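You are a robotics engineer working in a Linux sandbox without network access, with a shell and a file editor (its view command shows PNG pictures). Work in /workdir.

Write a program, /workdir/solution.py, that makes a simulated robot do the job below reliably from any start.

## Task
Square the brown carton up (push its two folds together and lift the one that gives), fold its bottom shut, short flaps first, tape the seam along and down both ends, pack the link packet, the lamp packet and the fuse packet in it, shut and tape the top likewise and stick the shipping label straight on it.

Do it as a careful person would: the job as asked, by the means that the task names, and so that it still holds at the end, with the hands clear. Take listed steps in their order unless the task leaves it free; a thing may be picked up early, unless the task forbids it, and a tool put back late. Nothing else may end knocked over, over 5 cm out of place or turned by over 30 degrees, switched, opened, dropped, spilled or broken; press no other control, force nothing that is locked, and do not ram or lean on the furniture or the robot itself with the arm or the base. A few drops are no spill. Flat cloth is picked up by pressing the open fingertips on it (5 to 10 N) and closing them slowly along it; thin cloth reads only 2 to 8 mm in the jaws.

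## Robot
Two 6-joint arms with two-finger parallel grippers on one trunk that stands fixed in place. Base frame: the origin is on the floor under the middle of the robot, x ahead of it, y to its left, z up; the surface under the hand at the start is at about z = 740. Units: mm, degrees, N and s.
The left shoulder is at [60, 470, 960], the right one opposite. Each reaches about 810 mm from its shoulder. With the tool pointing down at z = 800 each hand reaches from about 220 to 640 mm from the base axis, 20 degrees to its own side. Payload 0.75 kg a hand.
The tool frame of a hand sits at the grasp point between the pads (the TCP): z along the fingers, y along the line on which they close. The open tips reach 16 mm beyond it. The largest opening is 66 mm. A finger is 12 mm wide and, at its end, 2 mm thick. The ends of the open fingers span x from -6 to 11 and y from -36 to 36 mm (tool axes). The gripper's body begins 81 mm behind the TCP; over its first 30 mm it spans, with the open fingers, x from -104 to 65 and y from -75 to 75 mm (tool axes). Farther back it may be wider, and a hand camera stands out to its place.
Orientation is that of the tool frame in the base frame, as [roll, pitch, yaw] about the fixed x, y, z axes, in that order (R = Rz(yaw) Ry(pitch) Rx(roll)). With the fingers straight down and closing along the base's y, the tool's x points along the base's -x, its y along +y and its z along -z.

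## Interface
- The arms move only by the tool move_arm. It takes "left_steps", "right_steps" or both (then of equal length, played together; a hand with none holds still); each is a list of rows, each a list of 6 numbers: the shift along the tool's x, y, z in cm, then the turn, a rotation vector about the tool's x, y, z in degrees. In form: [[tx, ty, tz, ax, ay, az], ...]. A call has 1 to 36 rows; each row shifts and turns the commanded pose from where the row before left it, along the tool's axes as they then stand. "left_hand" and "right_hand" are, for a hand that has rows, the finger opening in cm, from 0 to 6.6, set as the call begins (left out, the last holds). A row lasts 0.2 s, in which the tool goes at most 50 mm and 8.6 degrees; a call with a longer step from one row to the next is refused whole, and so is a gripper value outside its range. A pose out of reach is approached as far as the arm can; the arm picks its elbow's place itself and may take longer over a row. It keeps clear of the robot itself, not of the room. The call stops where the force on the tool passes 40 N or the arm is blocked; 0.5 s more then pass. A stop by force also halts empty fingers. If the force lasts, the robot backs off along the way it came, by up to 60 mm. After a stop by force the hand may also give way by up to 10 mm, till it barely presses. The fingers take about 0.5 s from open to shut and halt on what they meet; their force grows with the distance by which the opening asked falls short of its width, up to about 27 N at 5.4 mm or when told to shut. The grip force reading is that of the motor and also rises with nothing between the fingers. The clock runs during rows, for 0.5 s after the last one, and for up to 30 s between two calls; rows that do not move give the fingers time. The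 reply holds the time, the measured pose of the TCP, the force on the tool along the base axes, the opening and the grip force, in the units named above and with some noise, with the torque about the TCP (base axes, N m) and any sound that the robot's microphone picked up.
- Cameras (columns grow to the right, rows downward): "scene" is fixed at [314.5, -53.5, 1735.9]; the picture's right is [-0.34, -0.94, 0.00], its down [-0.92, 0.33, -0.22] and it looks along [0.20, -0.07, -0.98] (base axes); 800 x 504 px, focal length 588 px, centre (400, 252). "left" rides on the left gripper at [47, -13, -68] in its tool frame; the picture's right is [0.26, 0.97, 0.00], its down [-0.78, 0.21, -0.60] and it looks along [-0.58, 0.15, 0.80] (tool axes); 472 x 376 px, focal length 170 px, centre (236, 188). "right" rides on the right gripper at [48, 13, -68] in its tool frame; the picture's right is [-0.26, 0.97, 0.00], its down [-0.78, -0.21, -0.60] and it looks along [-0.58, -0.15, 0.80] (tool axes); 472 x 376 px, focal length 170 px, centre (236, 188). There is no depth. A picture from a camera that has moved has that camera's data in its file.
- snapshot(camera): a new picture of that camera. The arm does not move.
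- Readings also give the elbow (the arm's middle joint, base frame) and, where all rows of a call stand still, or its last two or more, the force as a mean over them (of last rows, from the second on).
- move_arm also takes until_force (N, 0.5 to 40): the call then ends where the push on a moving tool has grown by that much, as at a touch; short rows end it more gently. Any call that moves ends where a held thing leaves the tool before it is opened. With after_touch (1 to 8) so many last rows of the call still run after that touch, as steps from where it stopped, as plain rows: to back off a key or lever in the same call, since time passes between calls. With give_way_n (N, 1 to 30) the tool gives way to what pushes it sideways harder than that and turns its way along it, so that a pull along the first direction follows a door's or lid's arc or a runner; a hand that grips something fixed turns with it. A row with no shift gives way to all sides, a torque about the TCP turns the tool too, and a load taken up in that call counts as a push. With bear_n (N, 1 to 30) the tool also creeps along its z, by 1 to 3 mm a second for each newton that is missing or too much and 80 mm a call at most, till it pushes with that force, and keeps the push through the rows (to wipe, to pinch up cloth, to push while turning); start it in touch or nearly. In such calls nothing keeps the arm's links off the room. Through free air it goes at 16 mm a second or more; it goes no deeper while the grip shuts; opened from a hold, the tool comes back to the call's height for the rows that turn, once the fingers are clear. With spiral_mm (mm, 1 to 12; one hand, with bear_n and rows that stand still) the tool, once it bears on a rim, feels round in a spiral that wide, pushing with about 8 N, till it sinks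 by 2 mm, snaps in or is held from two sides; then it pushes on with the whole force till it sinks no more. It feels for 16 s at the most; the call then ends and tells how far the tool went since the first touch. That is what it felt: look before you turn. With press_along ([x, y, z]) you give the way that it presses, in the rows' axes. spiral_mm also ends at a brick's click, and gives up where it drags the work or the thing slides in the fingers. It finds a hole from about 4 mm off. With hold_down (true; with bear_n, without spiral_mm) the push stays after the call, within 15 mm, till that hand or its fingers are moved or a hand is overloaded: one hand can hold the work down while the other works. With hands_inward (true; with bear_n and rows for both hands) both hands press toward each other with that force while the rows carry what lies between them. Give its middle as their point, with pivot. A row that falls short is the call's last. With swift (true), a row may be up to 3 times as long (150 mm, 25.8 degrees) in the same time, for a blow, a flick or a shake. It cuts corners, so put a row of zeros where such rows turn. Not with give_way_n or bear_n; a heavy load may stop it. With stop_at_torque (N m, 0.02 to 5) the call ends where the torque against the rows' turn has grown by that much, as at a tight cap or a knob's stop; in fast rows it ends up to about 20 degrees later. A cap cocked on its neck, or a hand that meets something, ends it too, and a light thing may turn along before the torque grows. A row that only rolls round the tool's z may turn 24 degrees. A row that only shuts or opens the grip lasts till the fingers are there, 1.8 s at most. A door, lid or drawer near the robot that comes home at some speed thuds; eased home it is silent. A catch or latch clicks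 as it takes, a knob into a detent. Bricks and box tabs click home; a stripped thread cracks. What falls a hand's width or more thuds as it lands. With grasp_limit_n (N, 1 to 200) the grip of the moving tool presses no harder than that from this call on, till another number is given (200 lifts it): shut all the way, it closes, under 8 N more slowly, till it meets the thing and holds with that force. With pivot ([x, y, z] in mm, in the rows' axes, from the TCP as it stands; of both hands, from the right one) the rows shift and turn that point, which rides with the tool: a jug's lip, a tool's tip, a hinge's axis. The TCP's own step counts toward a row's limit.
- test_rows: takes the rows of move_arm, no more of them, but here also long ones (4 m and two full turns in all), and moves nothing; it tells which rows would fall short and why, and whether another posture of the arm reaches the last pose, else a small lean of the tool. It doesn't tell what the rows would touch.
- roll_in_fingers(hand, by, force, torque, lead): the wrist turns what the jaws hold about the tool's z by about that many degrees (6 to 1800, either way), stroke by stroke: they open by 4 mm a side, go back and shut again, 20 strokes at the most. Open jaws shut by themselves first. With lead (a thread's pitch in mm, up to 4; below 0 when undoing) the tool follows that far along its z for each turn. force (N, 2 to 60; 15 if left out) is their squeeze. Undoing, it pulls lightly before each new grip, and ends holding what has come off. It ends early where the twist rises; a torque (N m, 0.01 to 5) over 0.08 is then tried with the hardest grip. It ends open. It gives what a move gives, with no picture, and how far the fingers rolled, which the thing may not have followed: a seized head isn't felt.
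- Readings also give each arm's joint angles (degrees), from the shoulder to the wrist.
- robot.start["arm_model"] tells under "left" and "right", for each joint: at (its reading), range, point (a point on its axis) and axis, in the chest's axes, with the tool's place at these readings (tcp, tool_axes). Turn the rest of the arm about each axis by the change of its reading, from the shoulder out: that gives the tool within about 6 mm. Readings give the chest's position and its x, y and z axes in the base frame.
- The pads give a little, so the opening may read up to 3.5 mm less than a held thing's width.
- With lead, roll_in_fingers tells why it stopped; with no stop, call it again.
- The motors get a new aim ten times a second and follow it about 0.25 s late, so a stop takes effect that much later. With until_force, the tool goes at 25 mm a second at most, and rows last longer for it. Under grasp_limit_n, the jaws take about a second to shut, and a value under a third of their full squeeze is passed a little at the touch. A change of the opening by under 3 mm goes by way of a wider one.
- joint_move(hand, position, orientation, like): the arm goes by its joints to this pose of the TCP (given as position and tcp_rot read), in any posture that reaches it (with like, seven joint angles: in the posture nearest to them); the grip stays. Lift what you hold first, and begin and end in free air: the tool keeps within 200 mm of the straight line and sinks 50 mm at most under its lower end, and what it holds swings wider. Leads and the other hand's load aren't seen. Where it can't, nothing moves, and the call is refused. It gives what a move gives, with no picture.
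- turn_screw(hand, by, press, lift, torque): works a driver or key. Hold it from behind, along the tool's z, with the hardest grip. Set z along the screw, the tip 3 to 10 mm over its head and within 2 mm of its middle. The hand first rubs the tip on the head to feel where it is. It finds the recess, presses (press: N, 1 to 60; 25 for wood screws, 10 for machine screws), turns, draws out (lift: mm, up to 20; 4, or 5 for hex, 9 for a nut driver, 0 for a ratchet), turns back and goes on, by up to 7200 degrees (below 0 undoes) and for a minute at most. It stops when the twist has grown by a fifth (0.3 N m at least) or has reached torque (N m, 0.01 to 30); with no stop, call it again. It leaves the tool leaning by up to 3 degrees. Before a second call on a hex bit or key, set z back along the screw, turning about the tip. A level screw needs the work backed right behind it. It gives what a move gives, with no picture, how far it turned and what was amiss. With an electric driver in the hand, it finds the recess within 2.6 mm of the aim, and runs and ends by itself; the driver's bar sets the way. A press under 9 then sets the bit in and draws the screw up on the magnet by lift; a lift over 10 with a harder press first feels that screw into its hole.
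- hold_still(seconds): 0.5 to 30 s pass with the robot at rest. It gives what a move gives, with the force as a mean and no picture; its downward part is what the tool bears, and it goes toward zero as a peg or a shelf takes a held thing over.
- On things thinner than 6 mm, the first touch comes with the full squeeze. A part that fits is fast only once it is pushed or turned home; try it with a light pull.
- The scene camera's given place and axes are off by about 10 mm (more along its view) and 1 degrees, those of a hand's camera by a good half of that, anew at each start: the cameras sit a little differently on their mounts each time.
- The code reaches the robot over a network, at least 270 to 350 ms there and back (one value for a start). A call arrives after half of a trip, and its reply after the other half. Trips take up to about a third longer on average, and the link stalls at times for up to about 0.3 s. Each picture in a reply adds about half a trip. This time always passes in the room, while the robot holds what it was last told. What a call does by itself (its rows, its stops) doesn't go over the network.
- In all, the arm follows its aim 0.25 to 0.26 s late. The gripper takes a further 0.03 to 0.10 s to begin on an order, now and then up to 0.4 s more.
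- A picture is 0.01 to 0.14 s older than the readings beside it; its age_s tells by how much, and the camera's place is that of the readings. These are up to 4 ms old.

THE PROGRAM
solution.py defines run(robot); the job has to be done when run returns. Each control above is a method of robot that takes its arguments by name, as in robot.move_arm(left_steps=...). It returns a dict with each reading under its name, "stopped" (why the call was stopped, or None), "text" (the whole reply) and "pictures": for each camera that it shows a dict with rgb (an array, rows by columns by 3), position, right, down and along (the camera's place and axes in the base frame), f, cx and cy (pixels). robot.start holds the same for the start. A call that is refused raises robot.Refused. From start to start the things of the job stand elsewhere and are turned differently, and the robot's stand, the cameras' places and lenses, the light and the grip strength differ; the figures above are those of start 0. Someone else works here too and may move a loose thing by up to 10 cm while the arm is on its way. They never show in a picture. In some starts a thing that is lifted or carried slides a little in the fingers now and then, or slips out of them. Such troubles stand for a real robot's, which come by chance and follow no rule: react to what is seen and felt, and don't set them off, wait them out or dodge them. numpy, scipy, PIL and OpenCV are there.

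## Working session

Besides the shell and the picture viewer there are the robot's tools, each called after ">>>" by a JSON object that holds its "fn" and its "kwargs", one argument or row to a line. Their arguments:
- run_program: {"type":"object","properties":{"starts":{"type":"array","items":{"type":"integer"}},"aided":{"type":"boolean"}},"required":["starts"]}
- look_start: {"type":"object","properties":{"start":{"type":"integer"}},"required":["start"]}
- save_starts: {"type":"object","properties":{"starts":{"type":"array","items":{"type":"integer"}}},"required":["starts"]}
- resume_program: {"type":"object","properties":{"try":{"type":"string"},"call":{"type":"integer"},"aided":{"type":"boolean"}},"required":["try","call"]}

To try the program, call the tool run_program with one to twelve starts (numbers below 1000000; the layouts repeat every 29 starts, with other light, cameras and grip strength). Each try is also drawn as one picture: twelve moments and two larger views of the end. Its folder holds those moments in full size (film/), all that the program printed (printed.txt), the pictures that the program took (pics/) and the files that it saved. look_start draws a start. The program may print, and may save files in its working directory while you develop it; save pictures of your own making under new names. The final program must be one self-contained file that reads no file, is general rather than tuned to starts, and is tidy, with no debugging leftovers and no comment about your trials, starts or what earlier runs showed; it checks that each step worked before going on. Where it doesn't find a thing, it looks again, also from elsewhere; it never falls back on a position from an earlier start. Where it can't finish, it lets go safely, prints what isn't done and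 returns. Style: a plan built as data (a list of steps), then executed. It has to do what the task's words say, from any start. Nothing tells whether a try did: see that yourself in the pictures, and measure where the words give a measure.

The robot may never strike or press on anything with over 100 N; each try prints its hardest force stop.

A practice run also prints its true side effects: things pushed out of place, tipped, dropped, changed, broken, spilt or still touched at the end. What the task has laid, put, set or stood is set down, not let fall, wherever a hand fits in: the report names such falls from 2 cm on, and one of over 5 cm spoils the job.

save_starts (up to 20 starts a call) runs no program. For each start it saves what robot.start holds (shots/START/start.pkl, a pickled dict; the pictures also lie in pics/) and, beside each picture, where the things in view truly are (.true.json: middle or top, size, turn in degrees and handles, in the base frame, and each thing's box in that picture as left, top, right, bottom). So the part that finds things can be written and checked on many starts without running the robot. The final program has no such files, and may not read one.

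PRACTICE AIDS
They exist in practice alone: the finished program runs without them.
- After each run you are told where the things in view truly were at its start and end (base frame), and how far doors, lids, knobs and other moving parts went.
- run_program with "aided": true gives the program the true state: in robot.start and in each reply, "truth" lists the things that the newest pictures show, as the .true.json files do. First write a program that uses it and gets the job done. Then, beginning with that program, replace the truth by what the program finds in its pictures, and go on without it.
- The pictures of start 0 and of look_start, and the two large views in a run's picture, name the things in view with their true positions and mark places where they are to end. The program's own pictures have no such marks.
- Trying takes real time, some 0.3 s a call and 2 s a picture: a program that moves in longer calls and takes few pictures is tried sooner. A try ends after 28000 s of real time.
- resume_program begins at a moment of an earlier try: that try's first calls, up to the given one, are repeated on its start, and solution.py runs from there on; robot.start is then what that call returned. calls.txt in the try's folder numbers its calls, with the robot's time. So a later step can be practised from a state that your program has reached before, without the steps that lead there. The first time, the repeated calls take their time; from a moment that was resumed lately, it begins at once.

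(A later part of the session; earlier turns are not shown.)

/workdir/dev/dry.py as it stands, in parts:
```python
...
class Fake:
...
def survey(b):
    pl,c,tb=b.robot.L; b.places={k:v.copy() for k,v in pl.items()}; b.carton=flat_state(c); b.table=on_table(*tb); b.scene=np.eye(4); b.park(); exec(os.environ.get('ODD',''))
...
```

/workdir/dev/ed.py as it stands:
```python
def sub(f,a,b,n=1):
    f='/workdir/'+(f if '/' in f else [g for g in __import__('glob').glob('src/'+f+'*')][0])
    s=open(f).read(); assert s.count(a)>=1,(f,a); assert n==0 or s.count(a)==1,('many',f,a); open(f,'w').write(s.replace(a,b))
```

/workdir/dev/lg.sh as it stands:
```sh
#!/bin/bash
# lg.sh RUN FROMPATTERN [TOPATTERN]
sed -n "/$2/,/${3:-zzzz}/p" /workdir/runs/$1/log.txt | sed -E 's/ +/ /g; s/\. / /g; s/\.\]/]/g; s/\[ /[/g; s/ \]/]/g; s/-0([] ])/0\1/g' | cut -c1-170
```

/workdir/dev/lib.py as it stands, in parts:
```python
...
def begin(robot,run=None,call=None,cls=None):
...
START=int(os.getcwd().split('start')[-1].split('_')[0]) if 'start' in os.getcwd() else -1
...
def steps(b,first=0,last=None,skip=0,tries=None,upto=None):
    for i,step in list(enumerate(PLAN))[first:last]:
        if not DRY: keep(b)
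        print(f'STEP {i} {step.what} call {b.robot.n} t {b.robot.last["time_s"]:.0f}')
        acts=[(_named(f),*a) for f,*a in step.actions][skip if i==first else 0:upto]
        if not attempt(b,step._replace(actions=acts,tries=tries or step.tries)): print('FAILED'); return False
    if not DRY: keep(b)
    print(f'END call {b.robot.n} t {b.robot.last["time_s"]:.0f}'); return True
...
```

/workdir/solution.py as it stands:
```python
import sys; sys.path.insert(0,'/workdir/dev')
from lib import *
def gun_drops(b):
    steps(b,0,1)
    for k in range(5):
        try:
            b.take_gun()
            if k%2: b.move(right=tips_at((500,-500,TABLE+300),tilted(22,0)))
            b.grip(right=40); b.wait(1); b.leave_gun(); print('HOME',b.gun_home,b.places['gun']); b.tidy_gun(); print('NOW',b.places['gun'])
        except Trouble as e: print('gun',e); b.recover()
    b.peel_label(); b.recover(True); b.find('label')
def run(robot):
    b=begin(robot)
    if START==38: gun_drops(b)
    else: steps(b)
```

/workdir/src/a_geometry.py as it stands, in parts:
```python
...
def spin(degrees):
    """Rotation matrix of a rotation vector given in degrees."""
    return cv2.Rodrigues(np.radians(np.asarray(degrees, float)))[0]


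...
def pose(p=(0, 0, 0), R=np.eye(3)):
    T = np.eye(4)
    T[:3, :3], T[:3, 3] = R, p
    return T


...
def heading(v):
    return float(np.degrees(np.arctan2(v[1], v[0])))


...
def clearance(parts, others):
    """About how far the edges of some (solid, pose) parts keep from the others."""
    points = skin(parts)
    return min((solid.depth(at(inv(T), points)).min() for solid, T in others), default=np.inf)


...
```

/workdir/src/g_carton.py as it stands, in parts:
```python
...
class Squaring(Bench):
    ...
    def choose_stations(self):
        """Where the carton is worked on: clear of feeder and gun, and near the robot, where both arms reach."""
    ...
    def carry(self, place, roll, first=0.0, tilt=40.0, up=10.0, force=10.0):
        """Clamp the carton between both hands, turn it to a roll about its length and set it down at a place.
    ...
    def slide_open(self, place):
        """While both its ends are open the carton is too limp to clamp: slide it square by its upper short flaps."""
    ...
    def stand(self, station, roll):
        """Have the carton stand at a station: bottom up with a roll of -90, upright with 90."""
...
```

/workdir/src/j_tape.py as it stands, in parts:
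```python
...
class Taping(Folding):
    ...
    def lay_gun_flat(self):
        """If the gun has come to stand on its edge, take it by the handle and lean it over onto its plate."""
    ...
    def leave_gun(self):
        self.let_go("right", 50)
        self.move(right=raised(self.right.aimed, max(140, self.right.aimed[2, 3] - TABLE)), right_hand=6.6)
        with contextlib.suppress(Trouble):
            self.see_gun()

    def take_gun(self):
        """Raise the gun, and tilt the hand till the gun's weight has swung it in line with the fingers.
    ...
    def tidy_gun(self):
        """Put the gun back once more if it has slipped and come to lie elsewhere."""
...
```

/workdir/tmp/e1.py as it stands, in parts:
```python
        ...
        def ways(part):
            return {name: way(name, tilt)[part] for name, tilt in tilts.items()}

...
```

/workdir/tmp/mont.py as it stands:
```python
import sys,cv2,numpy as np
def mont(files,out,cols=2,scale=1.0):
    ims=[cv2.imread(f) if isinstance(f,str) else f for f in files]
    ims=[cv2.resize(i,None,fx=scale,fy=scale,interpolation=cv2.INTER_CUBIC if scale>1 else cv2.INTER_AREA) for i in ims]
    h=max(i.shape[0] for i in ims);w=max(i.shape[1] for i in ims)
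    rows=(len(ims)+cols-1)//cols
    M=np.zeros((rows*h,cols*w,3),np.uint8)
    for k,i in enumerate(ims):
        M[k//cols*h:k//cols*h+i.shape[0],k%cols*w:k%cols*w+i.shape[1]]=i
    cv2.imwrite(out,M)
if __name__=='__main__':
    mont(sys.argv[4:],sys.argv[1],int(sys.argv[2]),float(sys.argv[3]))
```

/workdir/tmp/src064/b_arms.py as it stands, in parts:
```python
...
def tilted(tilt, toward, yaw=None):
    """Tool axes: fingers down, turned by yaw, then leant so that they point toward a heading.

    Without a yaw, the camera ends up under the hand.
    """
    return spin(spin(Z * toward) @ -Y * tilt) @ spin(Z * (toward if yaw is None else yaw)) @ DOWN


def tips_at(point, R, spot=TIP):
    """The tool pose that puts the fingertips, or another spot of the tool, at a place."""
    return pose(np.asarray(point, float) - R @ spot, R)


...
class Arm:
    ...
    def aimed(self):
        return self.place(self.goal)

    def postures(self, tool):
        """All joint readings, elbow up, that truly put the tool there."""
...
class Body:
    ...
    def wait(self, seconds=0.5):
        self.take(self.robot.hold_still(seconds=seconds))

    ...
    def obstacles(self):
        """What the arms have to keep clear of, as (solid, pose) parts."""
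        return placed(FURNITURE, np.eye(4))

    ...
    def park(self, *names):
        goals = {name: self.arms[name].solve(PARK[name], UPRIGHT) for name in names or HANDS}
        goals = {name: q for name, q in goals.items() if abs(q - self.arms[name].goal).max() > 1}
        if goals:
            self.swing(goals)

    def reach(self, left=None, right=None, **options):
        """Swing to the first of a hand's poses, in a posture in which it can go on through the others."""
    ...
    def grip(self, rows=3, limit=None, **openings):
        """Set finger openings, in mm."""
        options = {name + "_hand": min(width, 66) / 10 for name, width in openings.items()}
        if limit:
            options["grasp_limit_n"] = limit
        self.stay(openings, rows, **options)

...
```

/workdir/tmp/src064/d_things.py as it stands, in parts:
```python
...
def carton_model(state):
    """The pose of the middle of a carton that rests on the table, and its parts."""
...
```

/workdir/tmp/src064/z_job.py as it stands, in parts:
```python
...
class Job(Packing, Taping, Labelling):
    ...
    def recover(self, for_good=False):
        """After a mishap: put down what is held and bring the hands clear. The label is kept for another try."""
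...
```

View /workdir/tmp/m.png

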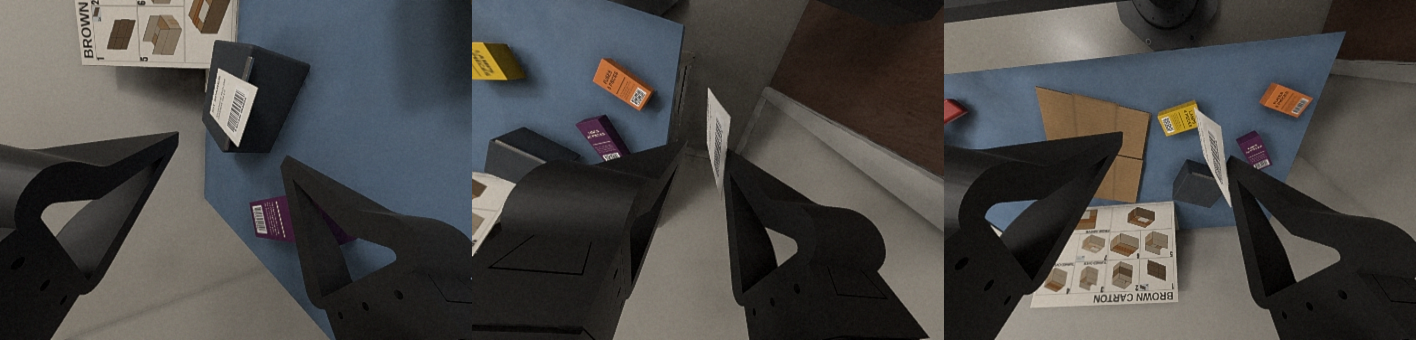

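```bash
cd /workdir && cat > dev/stub.py <<'E'
import sys; sys.path.insert(0,'/workdir/dev')
from lib import *
def gun_drops(b):
    steps(b,0,1)
    for k in range(7):
        try:
            b.take_gun()
            if k%2: b.move(right=tips_at((500,-500,TABLE+300),tilted(22,0)))
            b.grip(right=40); b.wait(1); b.leave_gun(); print('HOME',b.gun_home,b.places['gun']); b.tidy_gun(); print('NOW',b.places['gun'])
        except Trouble as e: print('gun',e); b.recover()
def slides(b):
    steps(b,0,3); b.stand('taping',-90); P=b.stations['taping']
    for d in ((30,-50,15),(-10,40,-20),(0,0,10)):
        try:
            print('AWAY',P+d); b.slide_open(P+d)
            if d[0]==0: b.carry(P,-90)
            print('BACK',P); b.stand('taping',-90)
        except Trouble as e: print('slide',e); b.recover()
    steps(b,3,4)
def run(robot):
    b=begin(robot)
    if START==38: gun_drops(b)
    elif START in (121,23): slides(b)
    else: steps(b)
E
cp dev/stub.py solution.py; cat > tmp/t_sl.py <<'E'
import sys; sys.path.insert(0,'/workdir/dev')
from dry import *
for k in (5,23,0,9,28,15):
    r=Fake(k); b=r.b=Job(r); survey(b); b.choose_stations(); P=b.stations['taping']
    for n in PACKETS: b.places.pop(n)
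    for d,sk in (((0,0,6),84),((30,-50,15),88),((-10,40,-20),88),((0,0,35),66),((0,0,65),66),((70,-70,0),88),((0,100,0),88)):
        b.carton=np.r_[P+d,-90,sk,np.zeros(8)]; b.park()
        low=[]; mv=b.move
        def move(**kw):
            mv(**kw)
            if kw.get('speed')==60:
                parts=carton_model(b.carton)[1]
                low.append({h[0]:(round(np.degrees(np.arccos(-a.aimed[2,2]))),round(min(clearance(a.parts(a.goal),parts),clearance(parts,a.parts(a.goal))))) for h,a in b.arms.items() if h in kw})
        b.move=move
        try: b.slide_open(P); print(k,P,d,sk,low)
        except Trouble as e: print(k,P,d,sk,'T',e)
        del b.move
E
python tmp/t_sl.py 2>&1 | cut -c1-150
```

```text
5 [ 368. -178.  -90.] (0, 0, 6) 84 [{'l': (52, 2), 'r': (20, 17)}]
5 [ 368. -178.  -90.] (30, -50, 15) 88 [{'r': (20, 17)}]
5 [ 368. -178.  -90.] (-10, 40, -20) 88 [{'l': (52, 3), 'r': (20, 17)}]
5 [ 368. -178.  -90.] (0, 0, 35) 66 [{'r': (20, 17)}]
5 [ 368. -178.  -90.] (0, 0, 65) 66 [{'r': (20, 17)}]
5 [ 368. -178.  -90.] (70, -70, 0) 88 [{'r': (20, 17)}]
5 [ 368. -178.  -90.] (0, 100, 0) 88 [{'l': (52, 3), 'r': (20, 17)}]
23 [ 368. -178.  -90.] (0, 0, 6) 84 [{'l': (52, 2), 'r': (20, 17)}]
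23 [ 368. -178.  -90.] (30, -50, 15) 88 [{'r': (20, 17)}]
23 [ 368. -178.  -90.] (-10, 40, -20) 88 [{'l': (52, 3), 'r': (20, 17)}]
23 [ 368. -178.  -90.] (0, 0, 35) 66 [{'r': (20, 17)}]
23 [ 368. -178.  -90.] (0, 0, 65) 66 [{'r': (20, 17)}]
23 [ 368. -178.  -90.] (70, -70, 0) 88 [{'r': (20, 17)}]
23 [ 368. -178.  -90.] (0, 100, 0) 88 [{'l': (52, 3), 'r': (20, 17)}]
0 [ 390.5 -174.3  -90. ] (0, 0, 6) 84 [{'l': (52, 2), 'r': (20, 17)}]
0 [ 390.5 -174.3  -90. ] (30, -50, 15) 88 [{'r': (20, 17)}]
0 [ 390.5 -174.3  -90. ] (-10, 40, -20) 88 [{'l': (52, 3), 'r': (20, 17)}]
0 [ 390.5 -174.3  -90. ] (0, 0, 35) 66 [{'r': (20, 17)}]
0 [ 390.5 -174.3  -90. ] (0, 0, 65) 66 [{'r': (20, 17)}]
0 [ 390.5 -174.3  -90. ] (70, -70, 0) 88 [{'r': (20, 17)}]
0 [ 390.5 -174.3  -90. ] (0, 100, 0) 88 [{'l': (52, 3), 'r': (20, 17)}]
9 [ 368. -178.  -90.] (0, 0, 6) 84 [{'l': (52, 2), 'r': (20, 17)}]
9 [ 368. -178.  -90.] (30, -50, 15) 88 [{'r': (20, 17)}]
9 [ 368. -178.  -90.] (-10, 40, -20) 88 [{'l': (52, 3), 'r': (20, 17)}]
9 [ 368. -178.  -90.] (0, 0, 35) 66 [{'r': (20, 17)}]
9 [ 368. -178.  -90.] (0, 0, 65) 66 [{'r': (20, 17)}]
9 [ 368. -178.  -90.] (70, -70, 0) 88 [{'r': (20, 17)}]
9 [ 368. -178.  -90.] (0, 100, 0) 88 [{'l': (52, 3), 'r': (20, 17)}]
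28 [ 394.1 -173.   -90. ] (0, 0, 6) 84 [{'l': (52, 2), 'r': (20, 17)}]
28 [ 394.1 -173.   -90. ] (30, -50, 15) 88 [{'r': (20, 17)}]
28 [ 394.1 -173.   -90. ] (-10, 40, -20) 88 [{'l': (52, 3), 'r': (20, 17)}]
28 [ 394.1 -173.   -90. ] (0, 0, 35) 66 [{'r': (20, 17)}]
28 [ 394.1 -173.   -90. ] (0, 0, 65) 66 [{'r': (20, 17)}]
28 [ 394.1 -173.   -90. ] (70, -70, 0) 88 [{'r': (20, 17)}]
28 [ 394.1 -173.   -90. ] (0, 100, 0) 88 [{'l': (52, 3), 'r': (20, 17)}]
15 [ 387.8 -175.2  -90. ] (0, 0, 6) 84 [{'l': (52, 2), 'r': (20, 17)}]
15 [ 387.8 -175.2  -90. ] (30, -50, 15) 88 [{'r': (20, 17)}]
15 [ 387.8 -175.2  -90. ] (-10, 40, -20) 88 [{'l': (52, 3), 'r': (20, 17)}]
15 [ 387.8 -175.2  -90. ] (0, 0, 35) 66 [{'r': (20, 17)}]
15 [ 387.8 -175.2  -90. ] (0, 0, 65) 66 [{'r': (20, 17)}]
15 [ 387.8 -175.2  -90. ] (70, -70, 0) 88 [{'r': (20, 17)}]
15 [ 387.8 -175.2  -90. ] (0, 100, 0) 88 [{'l': (52, 3), 'r': (20, 17)}]
```

```bash
cd /workdir && cat > tmp/e3.py <<'E'
import sys; sys.path.insert(0,'dev')
from ed import sub
sub('g','''        """While both its ends are open the carton is too limp to clamp: slide it square by its upper short flaps."""
''','''        """While both its ends are open the carton is too limp to clamp: slide it square by its upper short flaps.

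        The left hand bends its flap a little outward, or it would not reach.
        """
''')
sub('g','''            poses = [tips_at(at(T, (WIDE / 2, -52, -CARD / 2)), tilted(tilt, heading(side * T[:3, 0])))
                     for _, T in (carton_model(state)[1][6 - side] for state in states)]
''','''            pinch = pose(R=spin(X * min(0, 12 * side))) @ tips_at(
                (WIDE / 2, -52, -CARD / 2), aim(spin(-Z * side * tilt) @ Y, x=Y))
            poses = [carton_model(state)[1][6 - side][1] @ pinch for state in states]
''')
sub('g','for tilt in (52, 45, 35, 20)','for tilt in (48, 40, 30, 20)')
E
python tmp/e3.py; sed -i 's/for k in (5,23,0,9,28,15)/for k in (5,28,2,4)/' tmp/t_sl.py; python tmp/t_sl.py 2>&1 | cut -c1-150
```

```text
5 [ 368. -178.  -90.] (0, 0, 6) 84 [{'r': (20, 17)}]
5 [ 368. -178.  -90.] (30, -50, 15) 88 [{'r': (20, 17)}]
5 [ 368. -178.  -90.] (-10, 40, -20) 88 [{'r': (20, 17)}]
5 [ 368. -178.  -90.] (0, 0, 35) 66 [{'r': (20, 17)}]
5 [ 368. -178.  -90.] (0, 0, 65) 66 [{'r': (20, 17)}]
5 [ 368. -178.  -90.] (70, -70, 0) 88 [{'r': (20, 17)}]
5 [ 368. -178.  -90.] (0, 100, 0) 88 [{'r': (20, 17)}]
28 [ 394.1 -173.   -90. ] (0, 0, 6) 84 [{'r': (20, 17)}]
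28 [ 394.1 -173.   -90. ] (30, -50, 15) 88 [{'r': (20, 17)}]
28 [ 394.1 -173.   -90. ] (-10, 40, -20) 88 [{'r': (20, 17)}]
28 [ 394.1 -173.   -90. ] (0, 0, 35) 66 [{'r': (20, 17)}]
28 [ 394.1 -173.   -90. ] (0, 0, 65) 66 [{'r': (20, 17)}]
28 [ 394.1 -173.   -90. ] (70, -70, 0) 88 [{'r': (20, 17)}]
28 [ 394.1 -173.   -90. ] (0, 100, 0) 88 [{'r': (20, 17)}]
2 [ 368. -178.  -90.] (0, 0, 6) 84 [{'r': (20, 17)}]
2 [ 368. -178.  -90.] (30, -50, 15) 88 [{'r': (20, 17)}]
2 [ 368. -178.  -90.] (-10, 40, -20) 88 [{'r': (20, 17)}]
2 [ 368. -178.  -90.] (0, 0, 35) 66 [{'r': (20, 17)}]
2 [ 368. -178.  -90.] (0, 0, 65) 66 [{'r': (20, 17)}]
2 [ 368. -178.  -90.] (70, -70, 0) 88 [{'r': (20, 17)}]
2 [ 368. -178.  -90.] (0, 100, 0) 88 [{'r': (20, 17)}]
4 [ 383.3 -176.8  -90. ] (0, 0, 6) 84 [{'r': (20, 17)}]
4 [ 383.3 -176.8  -90. ] (30, -50, 15) 88 [{'r': (20, 17)}]
4 [ 383.3 -176.8  -90. ] (-10, 40, -20) 88 [{'r': (20, 17)}]
4 [ 383.3 -176.8  -90. ] (0, 0, 35) 66 [{'r': (20, 17)}]
4 [ 383.3 -176.8  -90. ] (0, 0, 65) 66 [{'r': (20, 17)}]
4 [ 383.3 -176.8  -90. ] (70, -70, 0) 88 [{'r': (20, 17)}]
4 [ 383.3 -176.8  -90. ] (0, 100, 0) 88 [{'r': (20, 17)}]
```

```bash
cd /workdir && cat > tmp/t_s2.py <<'E'
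import sys; sys.path.insert(0,'/workdir/dev')
from dry import *
r=Fake(5); b=r.b=Job(r); survey(b); a=b.left; print(a.limits.T,a.hand)
a.limits=a.limits*3
T=carton_model(np.r_[380,-178,-90,-90,90,np.zeros(8)])[1][7][1]
for lean in (0,-12,-25):
  for tilt in (20,30,40,48,55):
    P=T@pose(R=spin(X*lean))@tips_at((70,-52,-1.7),aim(spin(Z*tilt)@Y,x=Y))
    print(lean,tilt,P[:3,3].round(),(P[:3,2]*10).round(),[ (round(np.linalg.norm(Q[:3,3]-a.hand*Q[:3,2]-a.shoulder)),[q.round() for q in a.postures(Q)][:1]) for Q in (P,P@pose(-70*Z))])
E
python tmp/t_s2.py
```

```text
[[-175. -104.    2. -175. -105. -175.]
 [ 175.   70.  178.  175.  126.  175.]] 199.72773968580327
0 20 [379. -76. 972.] [ 3. -0. -9.] [(634, []), (649, [])]
0 30 [376. -76. 972.] [ 5. -0. -9.] [(616, []), (626, [])]
0 40 [374. -76. 971.] [ 6. -0. -8.] [(600, [array([ 71.,  55.,  28., -38.,  84.,  71.])]), (605, [])]
0 48 [371. -76. 970.] [ 7. -0. -7.] [(588, [array([ 73.,  51.,  39., -47.,  78.,  79.])]), (589, [array([ 79.,  47.,  38., -47.,  85.,  78.])])]
0 55 [370. -76. 969.] [ 8. -0. -6.] [(579, [array([ 75.,  49.,  46., -55.,  75.,  86.])]), (577, [array([ 81.,  45.,  47., -55.,  82.,  86.])])]
-12 20 [379. -91. 971.] [ 3.  2. -9.] [(679, []), (703, [])]
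-12 30 [376. -91. 971.] [ 5.  2. -8.] [(660, []), (679, [])]
-12 40 [374. -90. 970.] [ 6.  2. -7.] [(641, []), (655, [])]
-12 48 [371. -90. 969.] [ 7.  1. -7.] [(626, []), (636, [])]
-12 55 [370. -90. 968.] [ 8.  1. -6.] [(614, []), (619, [])]
-25 20 [ 379. -106.  967.] [ 3.  4. -9.] [(723, []), (757, [])]
-25 30 [ 376. -105.  966.] [ 5.  4. -8.] [(703, []), (731, [])]
-25 40 [ 374. -105.  965.] [ 6.  3. -7.] [(681, []), (704, [])]
-25 48 [ 371. -105.  964.] [ 7.  3. -6.] [(664, []), (681, [])]
-25 55 [ 370. -104.  963.] [ 8.  2. -5.] [(648, []), (661, [])]
```

```bash
cd /workdir && sed -i 's/spin(X \* min(0, 12 \* side))/spin(X * 10 * (name == "left"))/' src/g_carton.py && sed -i 's/for k in (5,28,2,4)/for k in (5,28,22,12)/' tmp/t_sl.py; python tmp/t_sl.py 2>&1 | cut -c1-150
```

```text
5 [ 368. -178.  -90.] (0, 0, 6) 84 [{'l': (31, 6), 'r': (20, 17)}]
5 [ 368. -178.  -90.] (30, -50, 15) 88 [{'r': (20, 17)}]
5 [ 368. -178.  -90.] (-10, 40, -20) 88 [{'l': (31, 6), 'r': (20, 17)}]
5 [ 368. -178.  -90.] (0, 0, 35) 66 [{'l': (41, 6), 'r': (20, 17)}]
5 [ 368. -178.  -90.] (0, 0, 65) 66 [{'r': (20, 17)}]
5 [ 368. -178.  -90.] (70, -70, 0) 88 [{'r': (20, 17)}]
5 [ 368. -178.  -90.] (0, 100, 0) 88 [{'l': (31, 6), 'r': (20, 17)}]
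28 [ 394.1 -173.   -90. ] (0, 0, 6) 84 [{'l': (31, 6), 'r': (20, 17)}]
28 [ 394.1 -173.   -90. ] (30, -50, 15) 88 [{'r': (20, 17)}]
28 [ 394.1 -173.   -90. ] (-10, 40, -20) 88 [{'l': (31, 6), 'r': (20, 17)}]
28 [ 394.1 -173.   -90. ] (0, 0, 35) 66 [{'l': (41, 6), 'r': (20, 17)}]
28 [ 394.1 -173.   -90. ] (0, 0, 65) 66 [{'r': (20, 17)}]
28 [ 394.1 -173.   -90. ] (70, -70, 0) 88 [{'r': (20, 17)}]
28 [ 394.1 -173.   -90. ] (0, 100, 0) 88 [{'l': (31, 6), 'r': (20, 17)}]
22 [ 368. -178.  -90.] (0, 0, 6) 84 [{'l': (31, 6), 'r': (20, 17)}]
22 [ 368. -178.  -90.] (30, -50, 15) 88 [{'r': (20, 17)}]
22 [ 368. -178.  -90.] (-10, 40, -20) 88 [{'l': (31, 6), 'r': (20, 17)}]
22 [ 368. -178.  -90.] (0, 0, 35) 66 [{'l': (41, 6), 'r': (20, 17)}]
22 [ 368. -178.  -90.] (0, 0, 65) 66 [{'r': (20, 17)}]
22 [ 368. -178.  -90.] (70, -70, 0) 88 [{'r': (20, 17)}]
22 [ 368. -178.  -90.] (0, 100, 0) 88 [{'l': (31, 6), 'r': (20, 17)}]
12 [ 368. -178.  -90.] (0, 0, 6) 84 [{'l': (31, 6), 'r': (20, 17)}]
12 [ 368. -178.  -90.] (30, -50, 15) 88 [{'r': (20, 17)}]
12 [ 368. -178.  -90.] (-10, 40, -20) 88 [{'l': (31, 6), 'r': (20, 17)}]
12 [ 368. -178.  -90.] (0, 0, 35) 66 [{'l': (41, 6), 'r': (20, 17)}]
12 [ 368. -178.  -90.] (0, 0, 65) 66 [{'r': (20, 17)}]
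12 [ 368. -178.  -90.] (70, -70, 0) 88 [{'r': (20, 17)}]
12 [ 368. -178.  -90.] (0, 100, 0) 88 [{'l': (31, 6), 'r': (20, 17)}]
```

```bash
cd /workdir && cat > tmp/e4.py <<'E'
import sys; sys.path.insert(0,'dev')
from ed import sub
sub('g','''        self.move(**ways(0), **{name + "_hand": 4 for name in tilts})
        self.move(**ways(1), speed=60)
''','''        self.move(**ways(slice(2)), speed=60)
''')
sub('g','''        self.grip(**dict.fromkeys(tilts, 40))
        self.move(**ways(-1), speed=80)
        self.grip(**dict.fromkeys(tilts, 66))
''','''        self.grip(**dict.fromkeys(tilts, 66))
        self.move(**ways(-1), speed=80)
''')
E
python tmp/e4.py; sed -i 's/for k in (5,28,22,12)/for k in (5,)/' tmp/t_sl.py; python tmp/t_sl.py 2>&1 | cut -c1-150
cat > tmp/t_tp.py <<'E'
import sys; sys.path.insert(0,'/workdir/dev')
from dry import *
r=Fake(9); b=r.b=Job(r); survey(b); b.choose_stations(); P=b.stations['taping']; b.carton=np.r_[P,-90,90,np.ones(4)*90,np.zeros(4)]
Job.see_gun=lambda b:b.places.__setitem__('gun',np.array([480,-500,0.]))
for xy in ((456,-526),(520,-450),(400,-580),(540,-560)):
  o=''
  for yaw in (-50,-25,0,25):
    for roll in (-90,90):
        b.places['gun']=np.r_[xy,yaw,roll]; b.park(); low=[]; mv=b.move
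        def move(**kw):
            mv(**kw)
            if 'speed' not in kw: a=b.right; low.append((round(np.degrees(np.arccos(-a.aimed[2,2]))),round(clearance(a.parts(a.goal),b.obstacles()))))
        b.move=move
        try: b.lay_gun_flat(); o+=f' {low[0]}'
        except Trouble as e: o+=' T'+str(e)[-25:]
        del b.move
  print(xy,o)
E
python tmp/t_tp.py
```

```text
5 [ 368. -178.  -90.] (0, 0, 6) 84 [{'l': (31, 17), 'r': (20, 30)}]
5 [ 368. -178.  -90.] (30, -50, 15) 88 [{'r': (20, 30)}]
5 [ 368. -178.  -90.] (-10, 40, -20) 88 [{'l': (31, 17), 'r': (20, 30)}]
5 [ 368. -178.  -90.] (0, 0, 35) 66 [{'l': (41, 13), 'r': (20, 26)}]
5 [ 368. -178.  -90.] (0, 0, 65) 66 [{'r': (20, 26)}]
5 [ 368. -178.  -90.] (70, -70, 0) 88 [{'r': (20, 30)}]
5 [ 368. -178.  -90.] (0, 100, 0) 88 [{'l': (31, 17), 'r': (20, 30)}]
(456, -526)  (52, 25) (52, 16) (52, 25) (40, 16) (52, 25) (40, 16) (52, 25) (40, 16)
(520, -450)  (52, 25) (40, 16) (52, 25) (40, 11) (52, 25) (52, -29) (52, 25) (40, 16)
(400, -580)  (52, 20) (52, 16) (52, 25) (40, 16) (52, 25) (52, 16) (52, 25) (52, 16)
(540, -560)  (52, 25) (40, 16) (52, 25) (52, 16) (52, 25) (40, 16) (40, 28) (52, 16)
```

>>> {"fn": "run_program", "kwargs": {
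  "starts": [38,121,23],
  "aided": true
}}

```text
start 38: the program ran to its end; ended at 595 s after 321 calls; force stops 0; side effects: none; picture: runs/065_start38/film.png
truly, at the start (base frame, mm): brown carton middle [415.0, -190.0, 742.0], turned -20.0 degrees; link packet middle [493.0, 200.0, 757.0], turned 118.0 degrees; brown carton inside top [400.0, -230.0, 813.0], turned -20.0 degrees; lamp packet middle [379.0, 19.0, 759.0], turned 14.0 degrees; fuse packet middle [360.0, 242.0, 755.0], turned 156.0 degrees; shipping label middle [550.0, 69.0, 815.0], turned -117.0 degrees; brown carton back bottom flap middle [517.0, -318.0, 751.0], turned to 0.0 degrees (shut 90.0, open 0.0); brown carton front bottom flap middle [386.0, -269.0, 742.0], turned to 0.0 degrees (shut 90.0, open 0.0); brown carton left bottom flap middle [359.0, -255.0, 748.0], turned to 0.0 degrees (shut 90.0, open 0.0); brown carton back wall middle [546.0, -239.0, 751.0], turned to 178.0 degrees (shut 90.0, open 0.0); brown carton left wall middle [386.0, -180.0, 748.0], turned to 2.0 degrees (shut 90.0, open 0.0); brown carton back top flap middle [575.0, -160.0, 751.0], turned to 0.0 degrees (shut 90.0, open 0.0); brown carton front top flap middle [444.0, -112.0, 742.0], turned to 0.0 degrees (shut 90.0, open 0.0); brown carton left top flap middle [414.0, -105.0, 748.0], turned to 0.0 degrees (shut 90.0, open 0.0); red tape gun middle [502.0, -490.0, 769.0], turned 5.0 degrees; label feeder middle [579.0, 54.0, 777.0], turned -117.0 degrees
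truly, at the end (base frame, mm): link packet middle [493.0, 200.0, 757.0], turned 118.0 degrees; brown carton inside top [400.0, -230.0, 813.0], turned -20.0 degrees; lamp packet middle [379.0, 19.0, 759.0], turned 14.0 degrees; fuse packet middle [360.0, 242.0, 755.0], turned 156.0 degrees; shipping label middle [550.0, 69.0, 815.0], turned -117.0 degrees; red tape gun middle [496.0, -491.0, 769.0], turned 6.0 degrees; brown carton back bottom flap middle [517.0, -318.0, 751.0], turned to 0.0 degrees (shut 90.0, open 0.0); brown carton right bottom flap middle [546.0, -324.0, 744.0], turned to -0.0 degrees (shut 90.0, open 0.0); brown carton front bottom flap middle [386.0, -269.0, 742.0], turned to 0.0 degrees (shut 90.0, open 0.0); brown carton left bottom flap middle [359.0, -255.0, 748.0], turned to 0.0 degrees (shut 90.0, open 0.0); brown carton back wall middle [546.0, -239.0, 751.0], turned to 178.0 degrees (shut 90.0, open 0.0); brown carton left wall middle [386.0, -180.0, 748.0], turned to 2.0 degrees (shut 90.0, open 0.0); brown carton back top flap middle [575.0, -160.0, 751.0], turned to 0.0 degrees (shut 90.0, open 0.0); brown carton front top flap middle [444.0, -112.0, 742.0], turned to 0.0 degrees (shut 90.0, open 0.0); brown carton left top flap middle [414.0, -105.0, 748.0], turned to 0.0 degrees (shut 90.0, open 0.0)
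truly, parts that move: brown carton back bottom flap turns from 90 (shut) to 0 (open) degrees: 0 at the start, 0 to 0 on the way, 0 at the end; brown carton front bottom flap turns from 90 (shut) to 0 (open) degrees: 0 at the start, 0 to 0 on the way, 0 at the end; brown carton left bottom flap turns from 90 (shut) to 0 (open) degrees: 0 at the start, 0 to 0 on the way, 0 at the end; brown carton back wall turns from 90 (shut) to 0 (open) degrees: 178 at the start, 178 to 178 on the way, 178 at the end; brown carton left wall turns from 90 (shut) to 0 (open) degrees: 2 at the start, 2 to 2 on the way, 2 at the end; brown carton back top flap turns from 90 (shut) to 0 (open) degrees: 0 at the start, 0 to 0 on the way, 0 at the end; brown carton front top flap turns from 90 (shut) to 0 (open) degrees: 0 at the start, 0 to 0 on the way, 0 at the end; brown carton left top flap turns from 90 (shut) to 0 (open) degrees: 0 at the start, 0 to 0 on the way, 0 at the end

start 121: the program ran to its end; ended at 835 s after 456 calls; force stops 1, the hardest at 40 N; side effects: none; picture: runs/065_start121/film.png
truly, at the start (base frame, mm): brown carton middle [406.0, -207.0, 742.0], turned -58.0 degrees; link packet middle [562.0, -110.0, 757.0], turned 27.0 degrees; brown carton inside top [370.0, -229.0, 813.0], turned -58.0 degrees; lamp packet middle [302.0, 115.0, 759.0], turned -9.0 degrees; fuse packet middle [438.0, -8.0, 755.0], turned -60.0 degrees; shipping label middle [487.0, 144.0, 815.0], turned -93.0 degrees; brown carton back bottom flap middle [408.0, -370.0, 751.0], turned to 0.0 degrees (shut 90.0, open 0.0); brown carton back wall middle [479.0, -327.0, 751.0], turned to 178.0 degrees (shut 90.0, open 0.0); brown carton front bottom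 flap middle [335.0, -251.0, 742.0], turned to 0.0 degrees (shut 90.0, open 0.0); brown carton left bottom flap middle [322.0, -224.0, 748.0], turned to 0.0 degrees (shut 90.0, open 0.0); brown carton left wall middle [390.0, -182.0, 748.0], turned to 2.0 degrees (shut 90.0, open 0.0); brown carton back top flap middle [551.0, -283.0, 751.0], turned to 0.0 degrees (shut 90.0, open 0.0); brown carton front top flap middle [477.0, -163.0, 742.0], turned to 0.0 degrees (shut 90.0, open 0.0); brown carton left top flap middle [458.0, -140.0, 748.0], turned to 0.0 degrees (shut 90.0, open 0.0); red tape gun middle [450.0, -566.0, 769.0], turned 14.0 degrees; carton leaflet middle [734.0, -290.0, 873.0], turned -90.0 degrees
truly, at the end (base frame, mm): brown carton middle [300.0, -178.0, 859.0], turned -89.0 degrees; link packet middle [404.0, 205.0, 757.0], turned -180.0 degrees; brown carton inside top [372.0, -177.0, 901.0], turned -89.0 degrees; lamp packet middle [252.0, 226.0, 759.0], turned 0.0 degrees; fuse packet middle [330.0, 226.0, 755.0], turned 0.0 degrees; shipping label middle [487.0, 144.0, 815.0], turned -93.0 degrees; brown carton right wall middle [373.0, -279.0, 859.0], turned to 89.3 degrees (shut 90.0, open 0.0); brown carton left wall middle [371.0, -76.0, 859.0], turned to 89.3 degrees (shut 90.0, open 0.0); brown carton right bottom flap middle [373.0, -244.0, 903.0], turned to 90.0 degrees (shut 90.0, open 0.0); brown carton left bottom flap middle [371.0, -111.0, 903.0], turned to 90.0 degrees (shut 90.0, open 0.0); brown carton right top flap middle [373.0, -279.0, 779.0], turned to 0.0 degrees (shut 90.0, open 0.0); brown carton left top flap middle [371.0, -76.0, 779.0], turned to 0.1 degrees (shut 90.0, open 0.0); brown carton back bottom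 flap middle [408.0, -178.0, 907.0], turned to 90.1 degrees (shut 90.0, open 0.0); brown carton front bottom flap middle [336.0, -177.0, 907.0], turned to 90.3 degrees (shut 90.0, open 0.0); brown carton back wall middle [444.0, -177.0, 859.0], turned to 90.7 degrees (shut 90.0, open 0.0); label feeder middle [520.0, 142.0, 777.0], turned -93.0 degrees
truly, parts that move: brown carton back bottom flap turns from 90 (shut) to 0 (open) degrees: 0 at the start, 0 to 90.4 on the way, 90.1 at the end; brown carton back wall turns from 90 (shut) to 0 (open) degrees: 178 at the start, 45 to 178 on the way, 90.7 at the end; brown carton front bottom flap turns from 90 (shut) to 0 (open) degrees: 0 at the start, 0 to 90.4 on the way, 90.3 at the end; brown carton left bottom flap turns from 90 (shut) to 0 (open) degrees: 0 at the start, -9.2 to 113.3 on the way, 90 at the end; brown carton left wall turns from 90 (shut) to 0 (open) degrees: 2 at the start, 2 to 135 on the way, 89.3 at the end; brown carton back top flap turns from 90 (shut) to 0 (open) degrees: 0 at the start, -0.1 to 2.3 on the way, 0.4 at the end; brown carton front top flap turns from 90 (shut) to 0 (open) degrees: 0 at the start, -0.9 to 2.2 on the way, -0 at the end; brown carton left top flap turns from 90 (shut) to 0 (open) degrees: 0 at the start, 0 to 0.1 on the way, 0.1 at the end

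start 23: the program ran to its end; ended at 698 s after 384 calls; force stops 0; side effects: none; picture: runs/065_start23/film.png
truly, at the start (base frame, mm): brown carton middle [432.0, -183.0, 742.0], turned -71.0 degrees; link packet middle [446.0, 30.0, 757.0], turned -69.0 degrees; brown carton inside top [393.0, -197.0, 813.0], turned -71.0 degrees; lamp packet middle [430.0, 145.0, 759.0], turned 128.0 degrees; fuse packet middle [311.0, 109.0, 755.0], turned -172.0 degrees; shipping label middle [557.0, 67.0, 815.0], turned -97.0 degrees; brown carton left bottom flap middle [347.0, -181.0, 748.0], turned to 0.0 degrees (shut 90.0, open 0.0); brown carton front bottom flap middle [353.0, -211.0, 742.0], turned to 0.0 degrees (shut 90.0, open 0.0); brown carton left wall middle [422.0, -155.0, 748.0], turned to 2.0 degrees (shut 90.0, open 0.0); brown carton back bottom flap middle [400.0, -343.0, 751.0], turned to 0.0 degrees (shut 90.0, open 0.0); brown carton back wall middle [479.0, -315.0, 751.0], turned to 178.0 degrees (shut 90.0, open 0.0); brown carton left top flap middle [498.0, -128.0, 748.0], turned to 0.0 degrees (shut 90.0, open 0.0); brown carton front top flap middle [511.0, -155.0, 742.0], turned to 0.0 degrees (shut 90.0, open 0.0); brown carton back top flap middle [558.0, -287.0, 751.0], turned to 0.0 degrees (shut 90.0, open 0.0); label feeder middle [590.0, 63.0, 777.0], turned -97.0 degrees
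truly, at the end (base frame, mm): brown carton middle [301.0, -179.0, 859.0], turned -90.0 degrees; link packet middle [514.0, 239.0, 757.0], turned 1.0 degrees; brown carton inside top [372.0, -179.0, 901.0], turned -90.0 degrees; lamp packet middle [305.0, 234.0, 759.0], turned -180.0 degrees; fuse packet middle [376.0, 234.0, 755.0], turned -180.0 degrees; shipping label middle [557.0, 67.0, 815.0], turned -97.0 degrees; brown carton left wall middle [372.0, -77.0, 859.0], turned to 90.0 degrees (shut 90.0, open 0.0); brown carton right wall middle [373.0, -281.0, 859.0], turned to 90.0 degrees (shut 90.0, open 0.0); brown carton left bottom flap middle [372.0, -113.0, 903.0], turned to 90.0 degrees (shut 90.0, open 0.0); brown carton right bottom flap middle [373.0, -245.0, 903.0], turned to 90.0 degrees (shut 90.0, open 0.0); brown carton left top flap middle [372.0, -77.0, 779.0], turned to 0.0 degrees (shut 90.0, open 0.0); brown carton right top flap middle [373.0, -280.0, 779.0], turned to 0.1 degrees (shut 90.0, open 0.0); brown carton front bottom flap middle [336.0, -179.0, 907.0], turned to 90.3 degrees (shut 90.0, open 0.0); brown carton back bottom flap middle [409.0, -178.0, 907.0], turned to 90.0 degrees (shut 90.0, open 0.0); brown carton back wall middle [444.0, -178.0, 859.0], turned to 90.0 degrees (shut 90.0, open 0.0); brown carton front top flap middle [301.0, -179.0, 775.0], turned to 0.7 degrees (shut 90.0, open 0.0)
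truly, parts that move: brown carton left bottom flap turns from 90 (shut) to 0 (open) degrees: 0 at the start, -9.6 to 115.1 on the way, 90 at the end; brown carton front bottom flap turns from 90 (shut) to 0 (open) degrees: 0 at the start, 0 to 90.4 on the way, 90.3 at the end; brown carton left wall turns from 90 (shut) to 0 (open) degrees: 2 at the start, 2 to 135 on the way, 90 at the end; brown carton back bottom flap turns from 90 (shut) to 0 (open) degrees: 0 at the start, 0 to 90.3 on the way, 90 at the end; brown carton back wall turns from 90 (shut) to 0 (open) degrees: 178 at the start, 45 to 178 on the way, 90 at the end; brown carton left top flap turns from 90 (shut) to 0 (open) degrees: 0 at the start, 0 to 0 on the way, 0 at the end; brown carton front top flap turns from 90 (shut) to 0 (open) degrees: 0 at the start, -1.7 to 1.8 on the way, 0.7 at the end; brown carton back top flap turns from 90 (shut) to 0 (open) degrees: 0 at the start, -0.3 to 1.6 on the way, -0.3 at the end
```

```bash
cd /workdir && for s in 121 23; do dev/lg.sh 065_start$s AWAY | grep -v "roll\|gun\|heard\|^DO" | sed -E 's/ err.*//' | head -40; done; dev/lg.sh 065_start38 "END" | grep -v "_gun" | head -60
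```

```text
AWAY [398 -228 -75]
[225] loc slide_open:234 [370 -181 -90 -90 89] 0.79
[233] loc slide_open:244 [390 -230 -71 -90 88] 0.81
BACK [368 -178 -90]
[236] loc stand:253 [390 -230 -71 -90 88] 0.8
[240] loc slide_open:234 [390 -230 -71 -90 88] 0.81
[248] loc slide_open:244 [357 -180 -83 -90 86] 0.83
[254] loc slide_open:234 [357 -179 -84 -90 86] 0.83
[263] loc slide_open:244 [369 -179 -88 -90 90] 0.85
AWAY [358 -138 -110]
[267] loc slide_open:234 [369 -179 -88 -90 90] 0.84
[276] loc slide_open:244 [361 -139 -109 -90 91] 0.76
BACK [368 -178 -90]
[279] loc stand:253 [361 -139 -109 -90 91] 0.77
[283] loc slide_open:234 [361 -139 -109 -90 91] 0.77
[293] loc slide_open:244 [368 -175 -88 -90 90] 0.85
AWAY [368 -178 -80]
[297] loc slide_open:234 [368 -175 -88 -90 90] 0.87
[308] loc slide_open:244 [368 -180 -79 -90 91] 0.86
[312] loc carry:200 [369 -179 -79 -90 91] 0.88
[321] loc carry:212 [383 -180 -53 -90 65] 0.72
BACK [368 -178 -90]
[324] loc stand:253 [383 -180 -53 -90 65] 0.72
[328] loc slide_open:234 [384 -180 -53 -90 65] 0.69
[336] loc slide_open:244 [343 -181 -76 -90 79] 0.8
[340] loc slide_open:234 [343 -181 -76 -90 78] 0.72
[349] loc slide_open:244 [369 -180 -89 -90 91] 0.85
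STEP 3 shut and tape its bottom call 349 t 628
[352] loc stand:253 [369 -180 -89 -90 91] 0.85
[359] loc catch_shorts:96 [371 -177 -88 -90 90] 0.86
[381] loc fold_near:153 [372 -180 -90 -90 89] 0.94
[394] loc fold_near:165 [372 -179 -90 -90 90] 0.96
[421] loc hold_aside:226 [372 -179 -90 -90 90] 0.99
[453] loc check_tape:286 [372 -179 -90 -90 90] 0.79
END call 456 t 831
AWAY [398 -228 -75]
[158] loc slide_open:234 [371 -179 -91 -90 91] 0.83
[166] loc slide_open:244 [389 -232 -70 -90 87] 0.73
BACK [368 -178 -90]
[169] loc stand:253 [389 -232 -70 -90 87] 0.73
[173] loc slide_open:234 [389 -232 -70 -90 87] 0.74
[181] loc slide_open:244 [357 -182 -83 -90 85] 0.64
[187] loc slide_open:234 [357 -182 -83 -90 85] 0.66
[196] loc slide_open:244 [367 -181 -89 -90 90] 0.79
AWAY [358 -138 -110]
[200] loc slide_open:234 [367 -181 -89 -90 91] 0.83
[211] loc slide_open:244 [363 -139 -107 -90 88] 0.75
BACK [368 -178 -90]
[214] loc stand:253 [363 -139 -107 -90 88] 0.77
[218] loc slide_open:234 [363 -139 -106 -90 88] 0.73
[226] loc slide_open:244 [366 -181 -89 -90 91] 0.76
AWAY [368 -178 -80]
[230] loc slide_open:234 [365 -181 -89 -90 91] 0.81
[240] loc slide_open:244 [366 -174 -79 -90 90] 0.76
[244] loc carry:200 [367 -174 -80 -90 91] 0.76
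[254] loc carry:212 [376 -181 -57 -90 66] 0.72
BACK [368 -178 -90]
[257] loc stand:253 [376 -181 -57 -90 66] 0.75
[261] loc slide_open:234 [375 -181 -57 -90 65] 0.56
[272] loc slide_open:244 [368 -179 -90 -90 91] 0.83
STEP 3 shut and tape its bottom call 272 t 484
[275] loc stand:253 [368 -180 -90 -90 91] 0.8
[281] loc catch_shorts:96 [369 -178 -89 -90 90] 0.83
[303] loc fold_near:153 [368 -180 -91 -90 90] 0.93
[318] loc fold_near:165 [371 -179 -90 -90 90] 0.96
[349] loc hold_aside:226 [369 -178 -90 -90 90] 0.93
[381] loc check_tape:286 [369 -179 -90 -90 90] 0.79
END call 384 t 694
END call 35 t 76
[38] find gun[500 -489 6] [0.41]
[53] find gun[461 -519 -54] [0.23]
HOME [499.8 -489.4 6] [461.3 -518.8 -54.2]
[56] find gun[461 -521 -55] [0.36]
[71] find gun[496 -489 7] [0.36]
NOW [495.7 -488.7 6.7]
[74] find gun[496 -489 7] [0.4]
[92] find gun[415 -524 -14]E[2 -5 -10] [0.4]
HOME [499.8 -489.4 6] [415.1 -523.8 -14.4]
[95] find gun[412 -520 -3 -90] [0.53]
[104] find gun[418 -588 -23] [0.4]
[119] find gun[497 -488 6] [0.4]
NOW [496.7 -488.2 6.3]
[122] find gun[497 -488 6] [0.4]
[137] find gun[454 -524 -35] [0.43]
HOME [499.8 -489.4 6] [453.7 -524.2 -34.8]
[140] find gun[454 -527 -36] [0.33]
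[155] find gun[498 -487 7] [0.4]
NOW [497.8 -487.3 7]
[158] find gun[498 -488 7] [0.37]
[174] find gun[422 -497 -26 -90] [0.6]
HOME [499.8 -489.4 6] [421.7 -496.9 -25.5 -90]
[183] find gun[402 -559 -42] [0.36]
[186] find gun[402 -560 -42] [0.34]
[201] find gun[497 -488 7] [0.35]
NOW [497.1 -488.2 6.9]
[204] find gun[497 -489 6] [0.39]
[219] find gun[459 -515 -41] [0.34]
HOME [499.8 -489.4 6] [458.8 -515.4 -40.7]
[222] find gun[459 -518 -42] [0.29]
[239] find gun[500 -488 7] [0.37]
NOW [499.9 -488.3 6.7]
[242] find gun[500 -488 7] [0.4]
[258] find gun[423 -523 -41] [0.36]
HOME [499.8 -489.4 6] [423.2 -523.2 -41.2]
[261] find gun[423 -526 -42] [0.3]
[276] find gun[496 -490 7] [0.41]
NOW [495.7 -489.5 6.7]
[279] find gun[495 -490 6] [0.39]
[294] find gun[463 -474 -26 -90]E[-3 0 0] [0.63]
HOME [499.8 -489.4 6] [463.3 -474.5 -25.7 -90]
[303] find gun[440 -538 -48] [0.35]
[306] find gun[440 -539 -48] [0.27]
[321] find gun[495 -491 7] [0.39]
NOW [494.7 -490.7 6.7]
```

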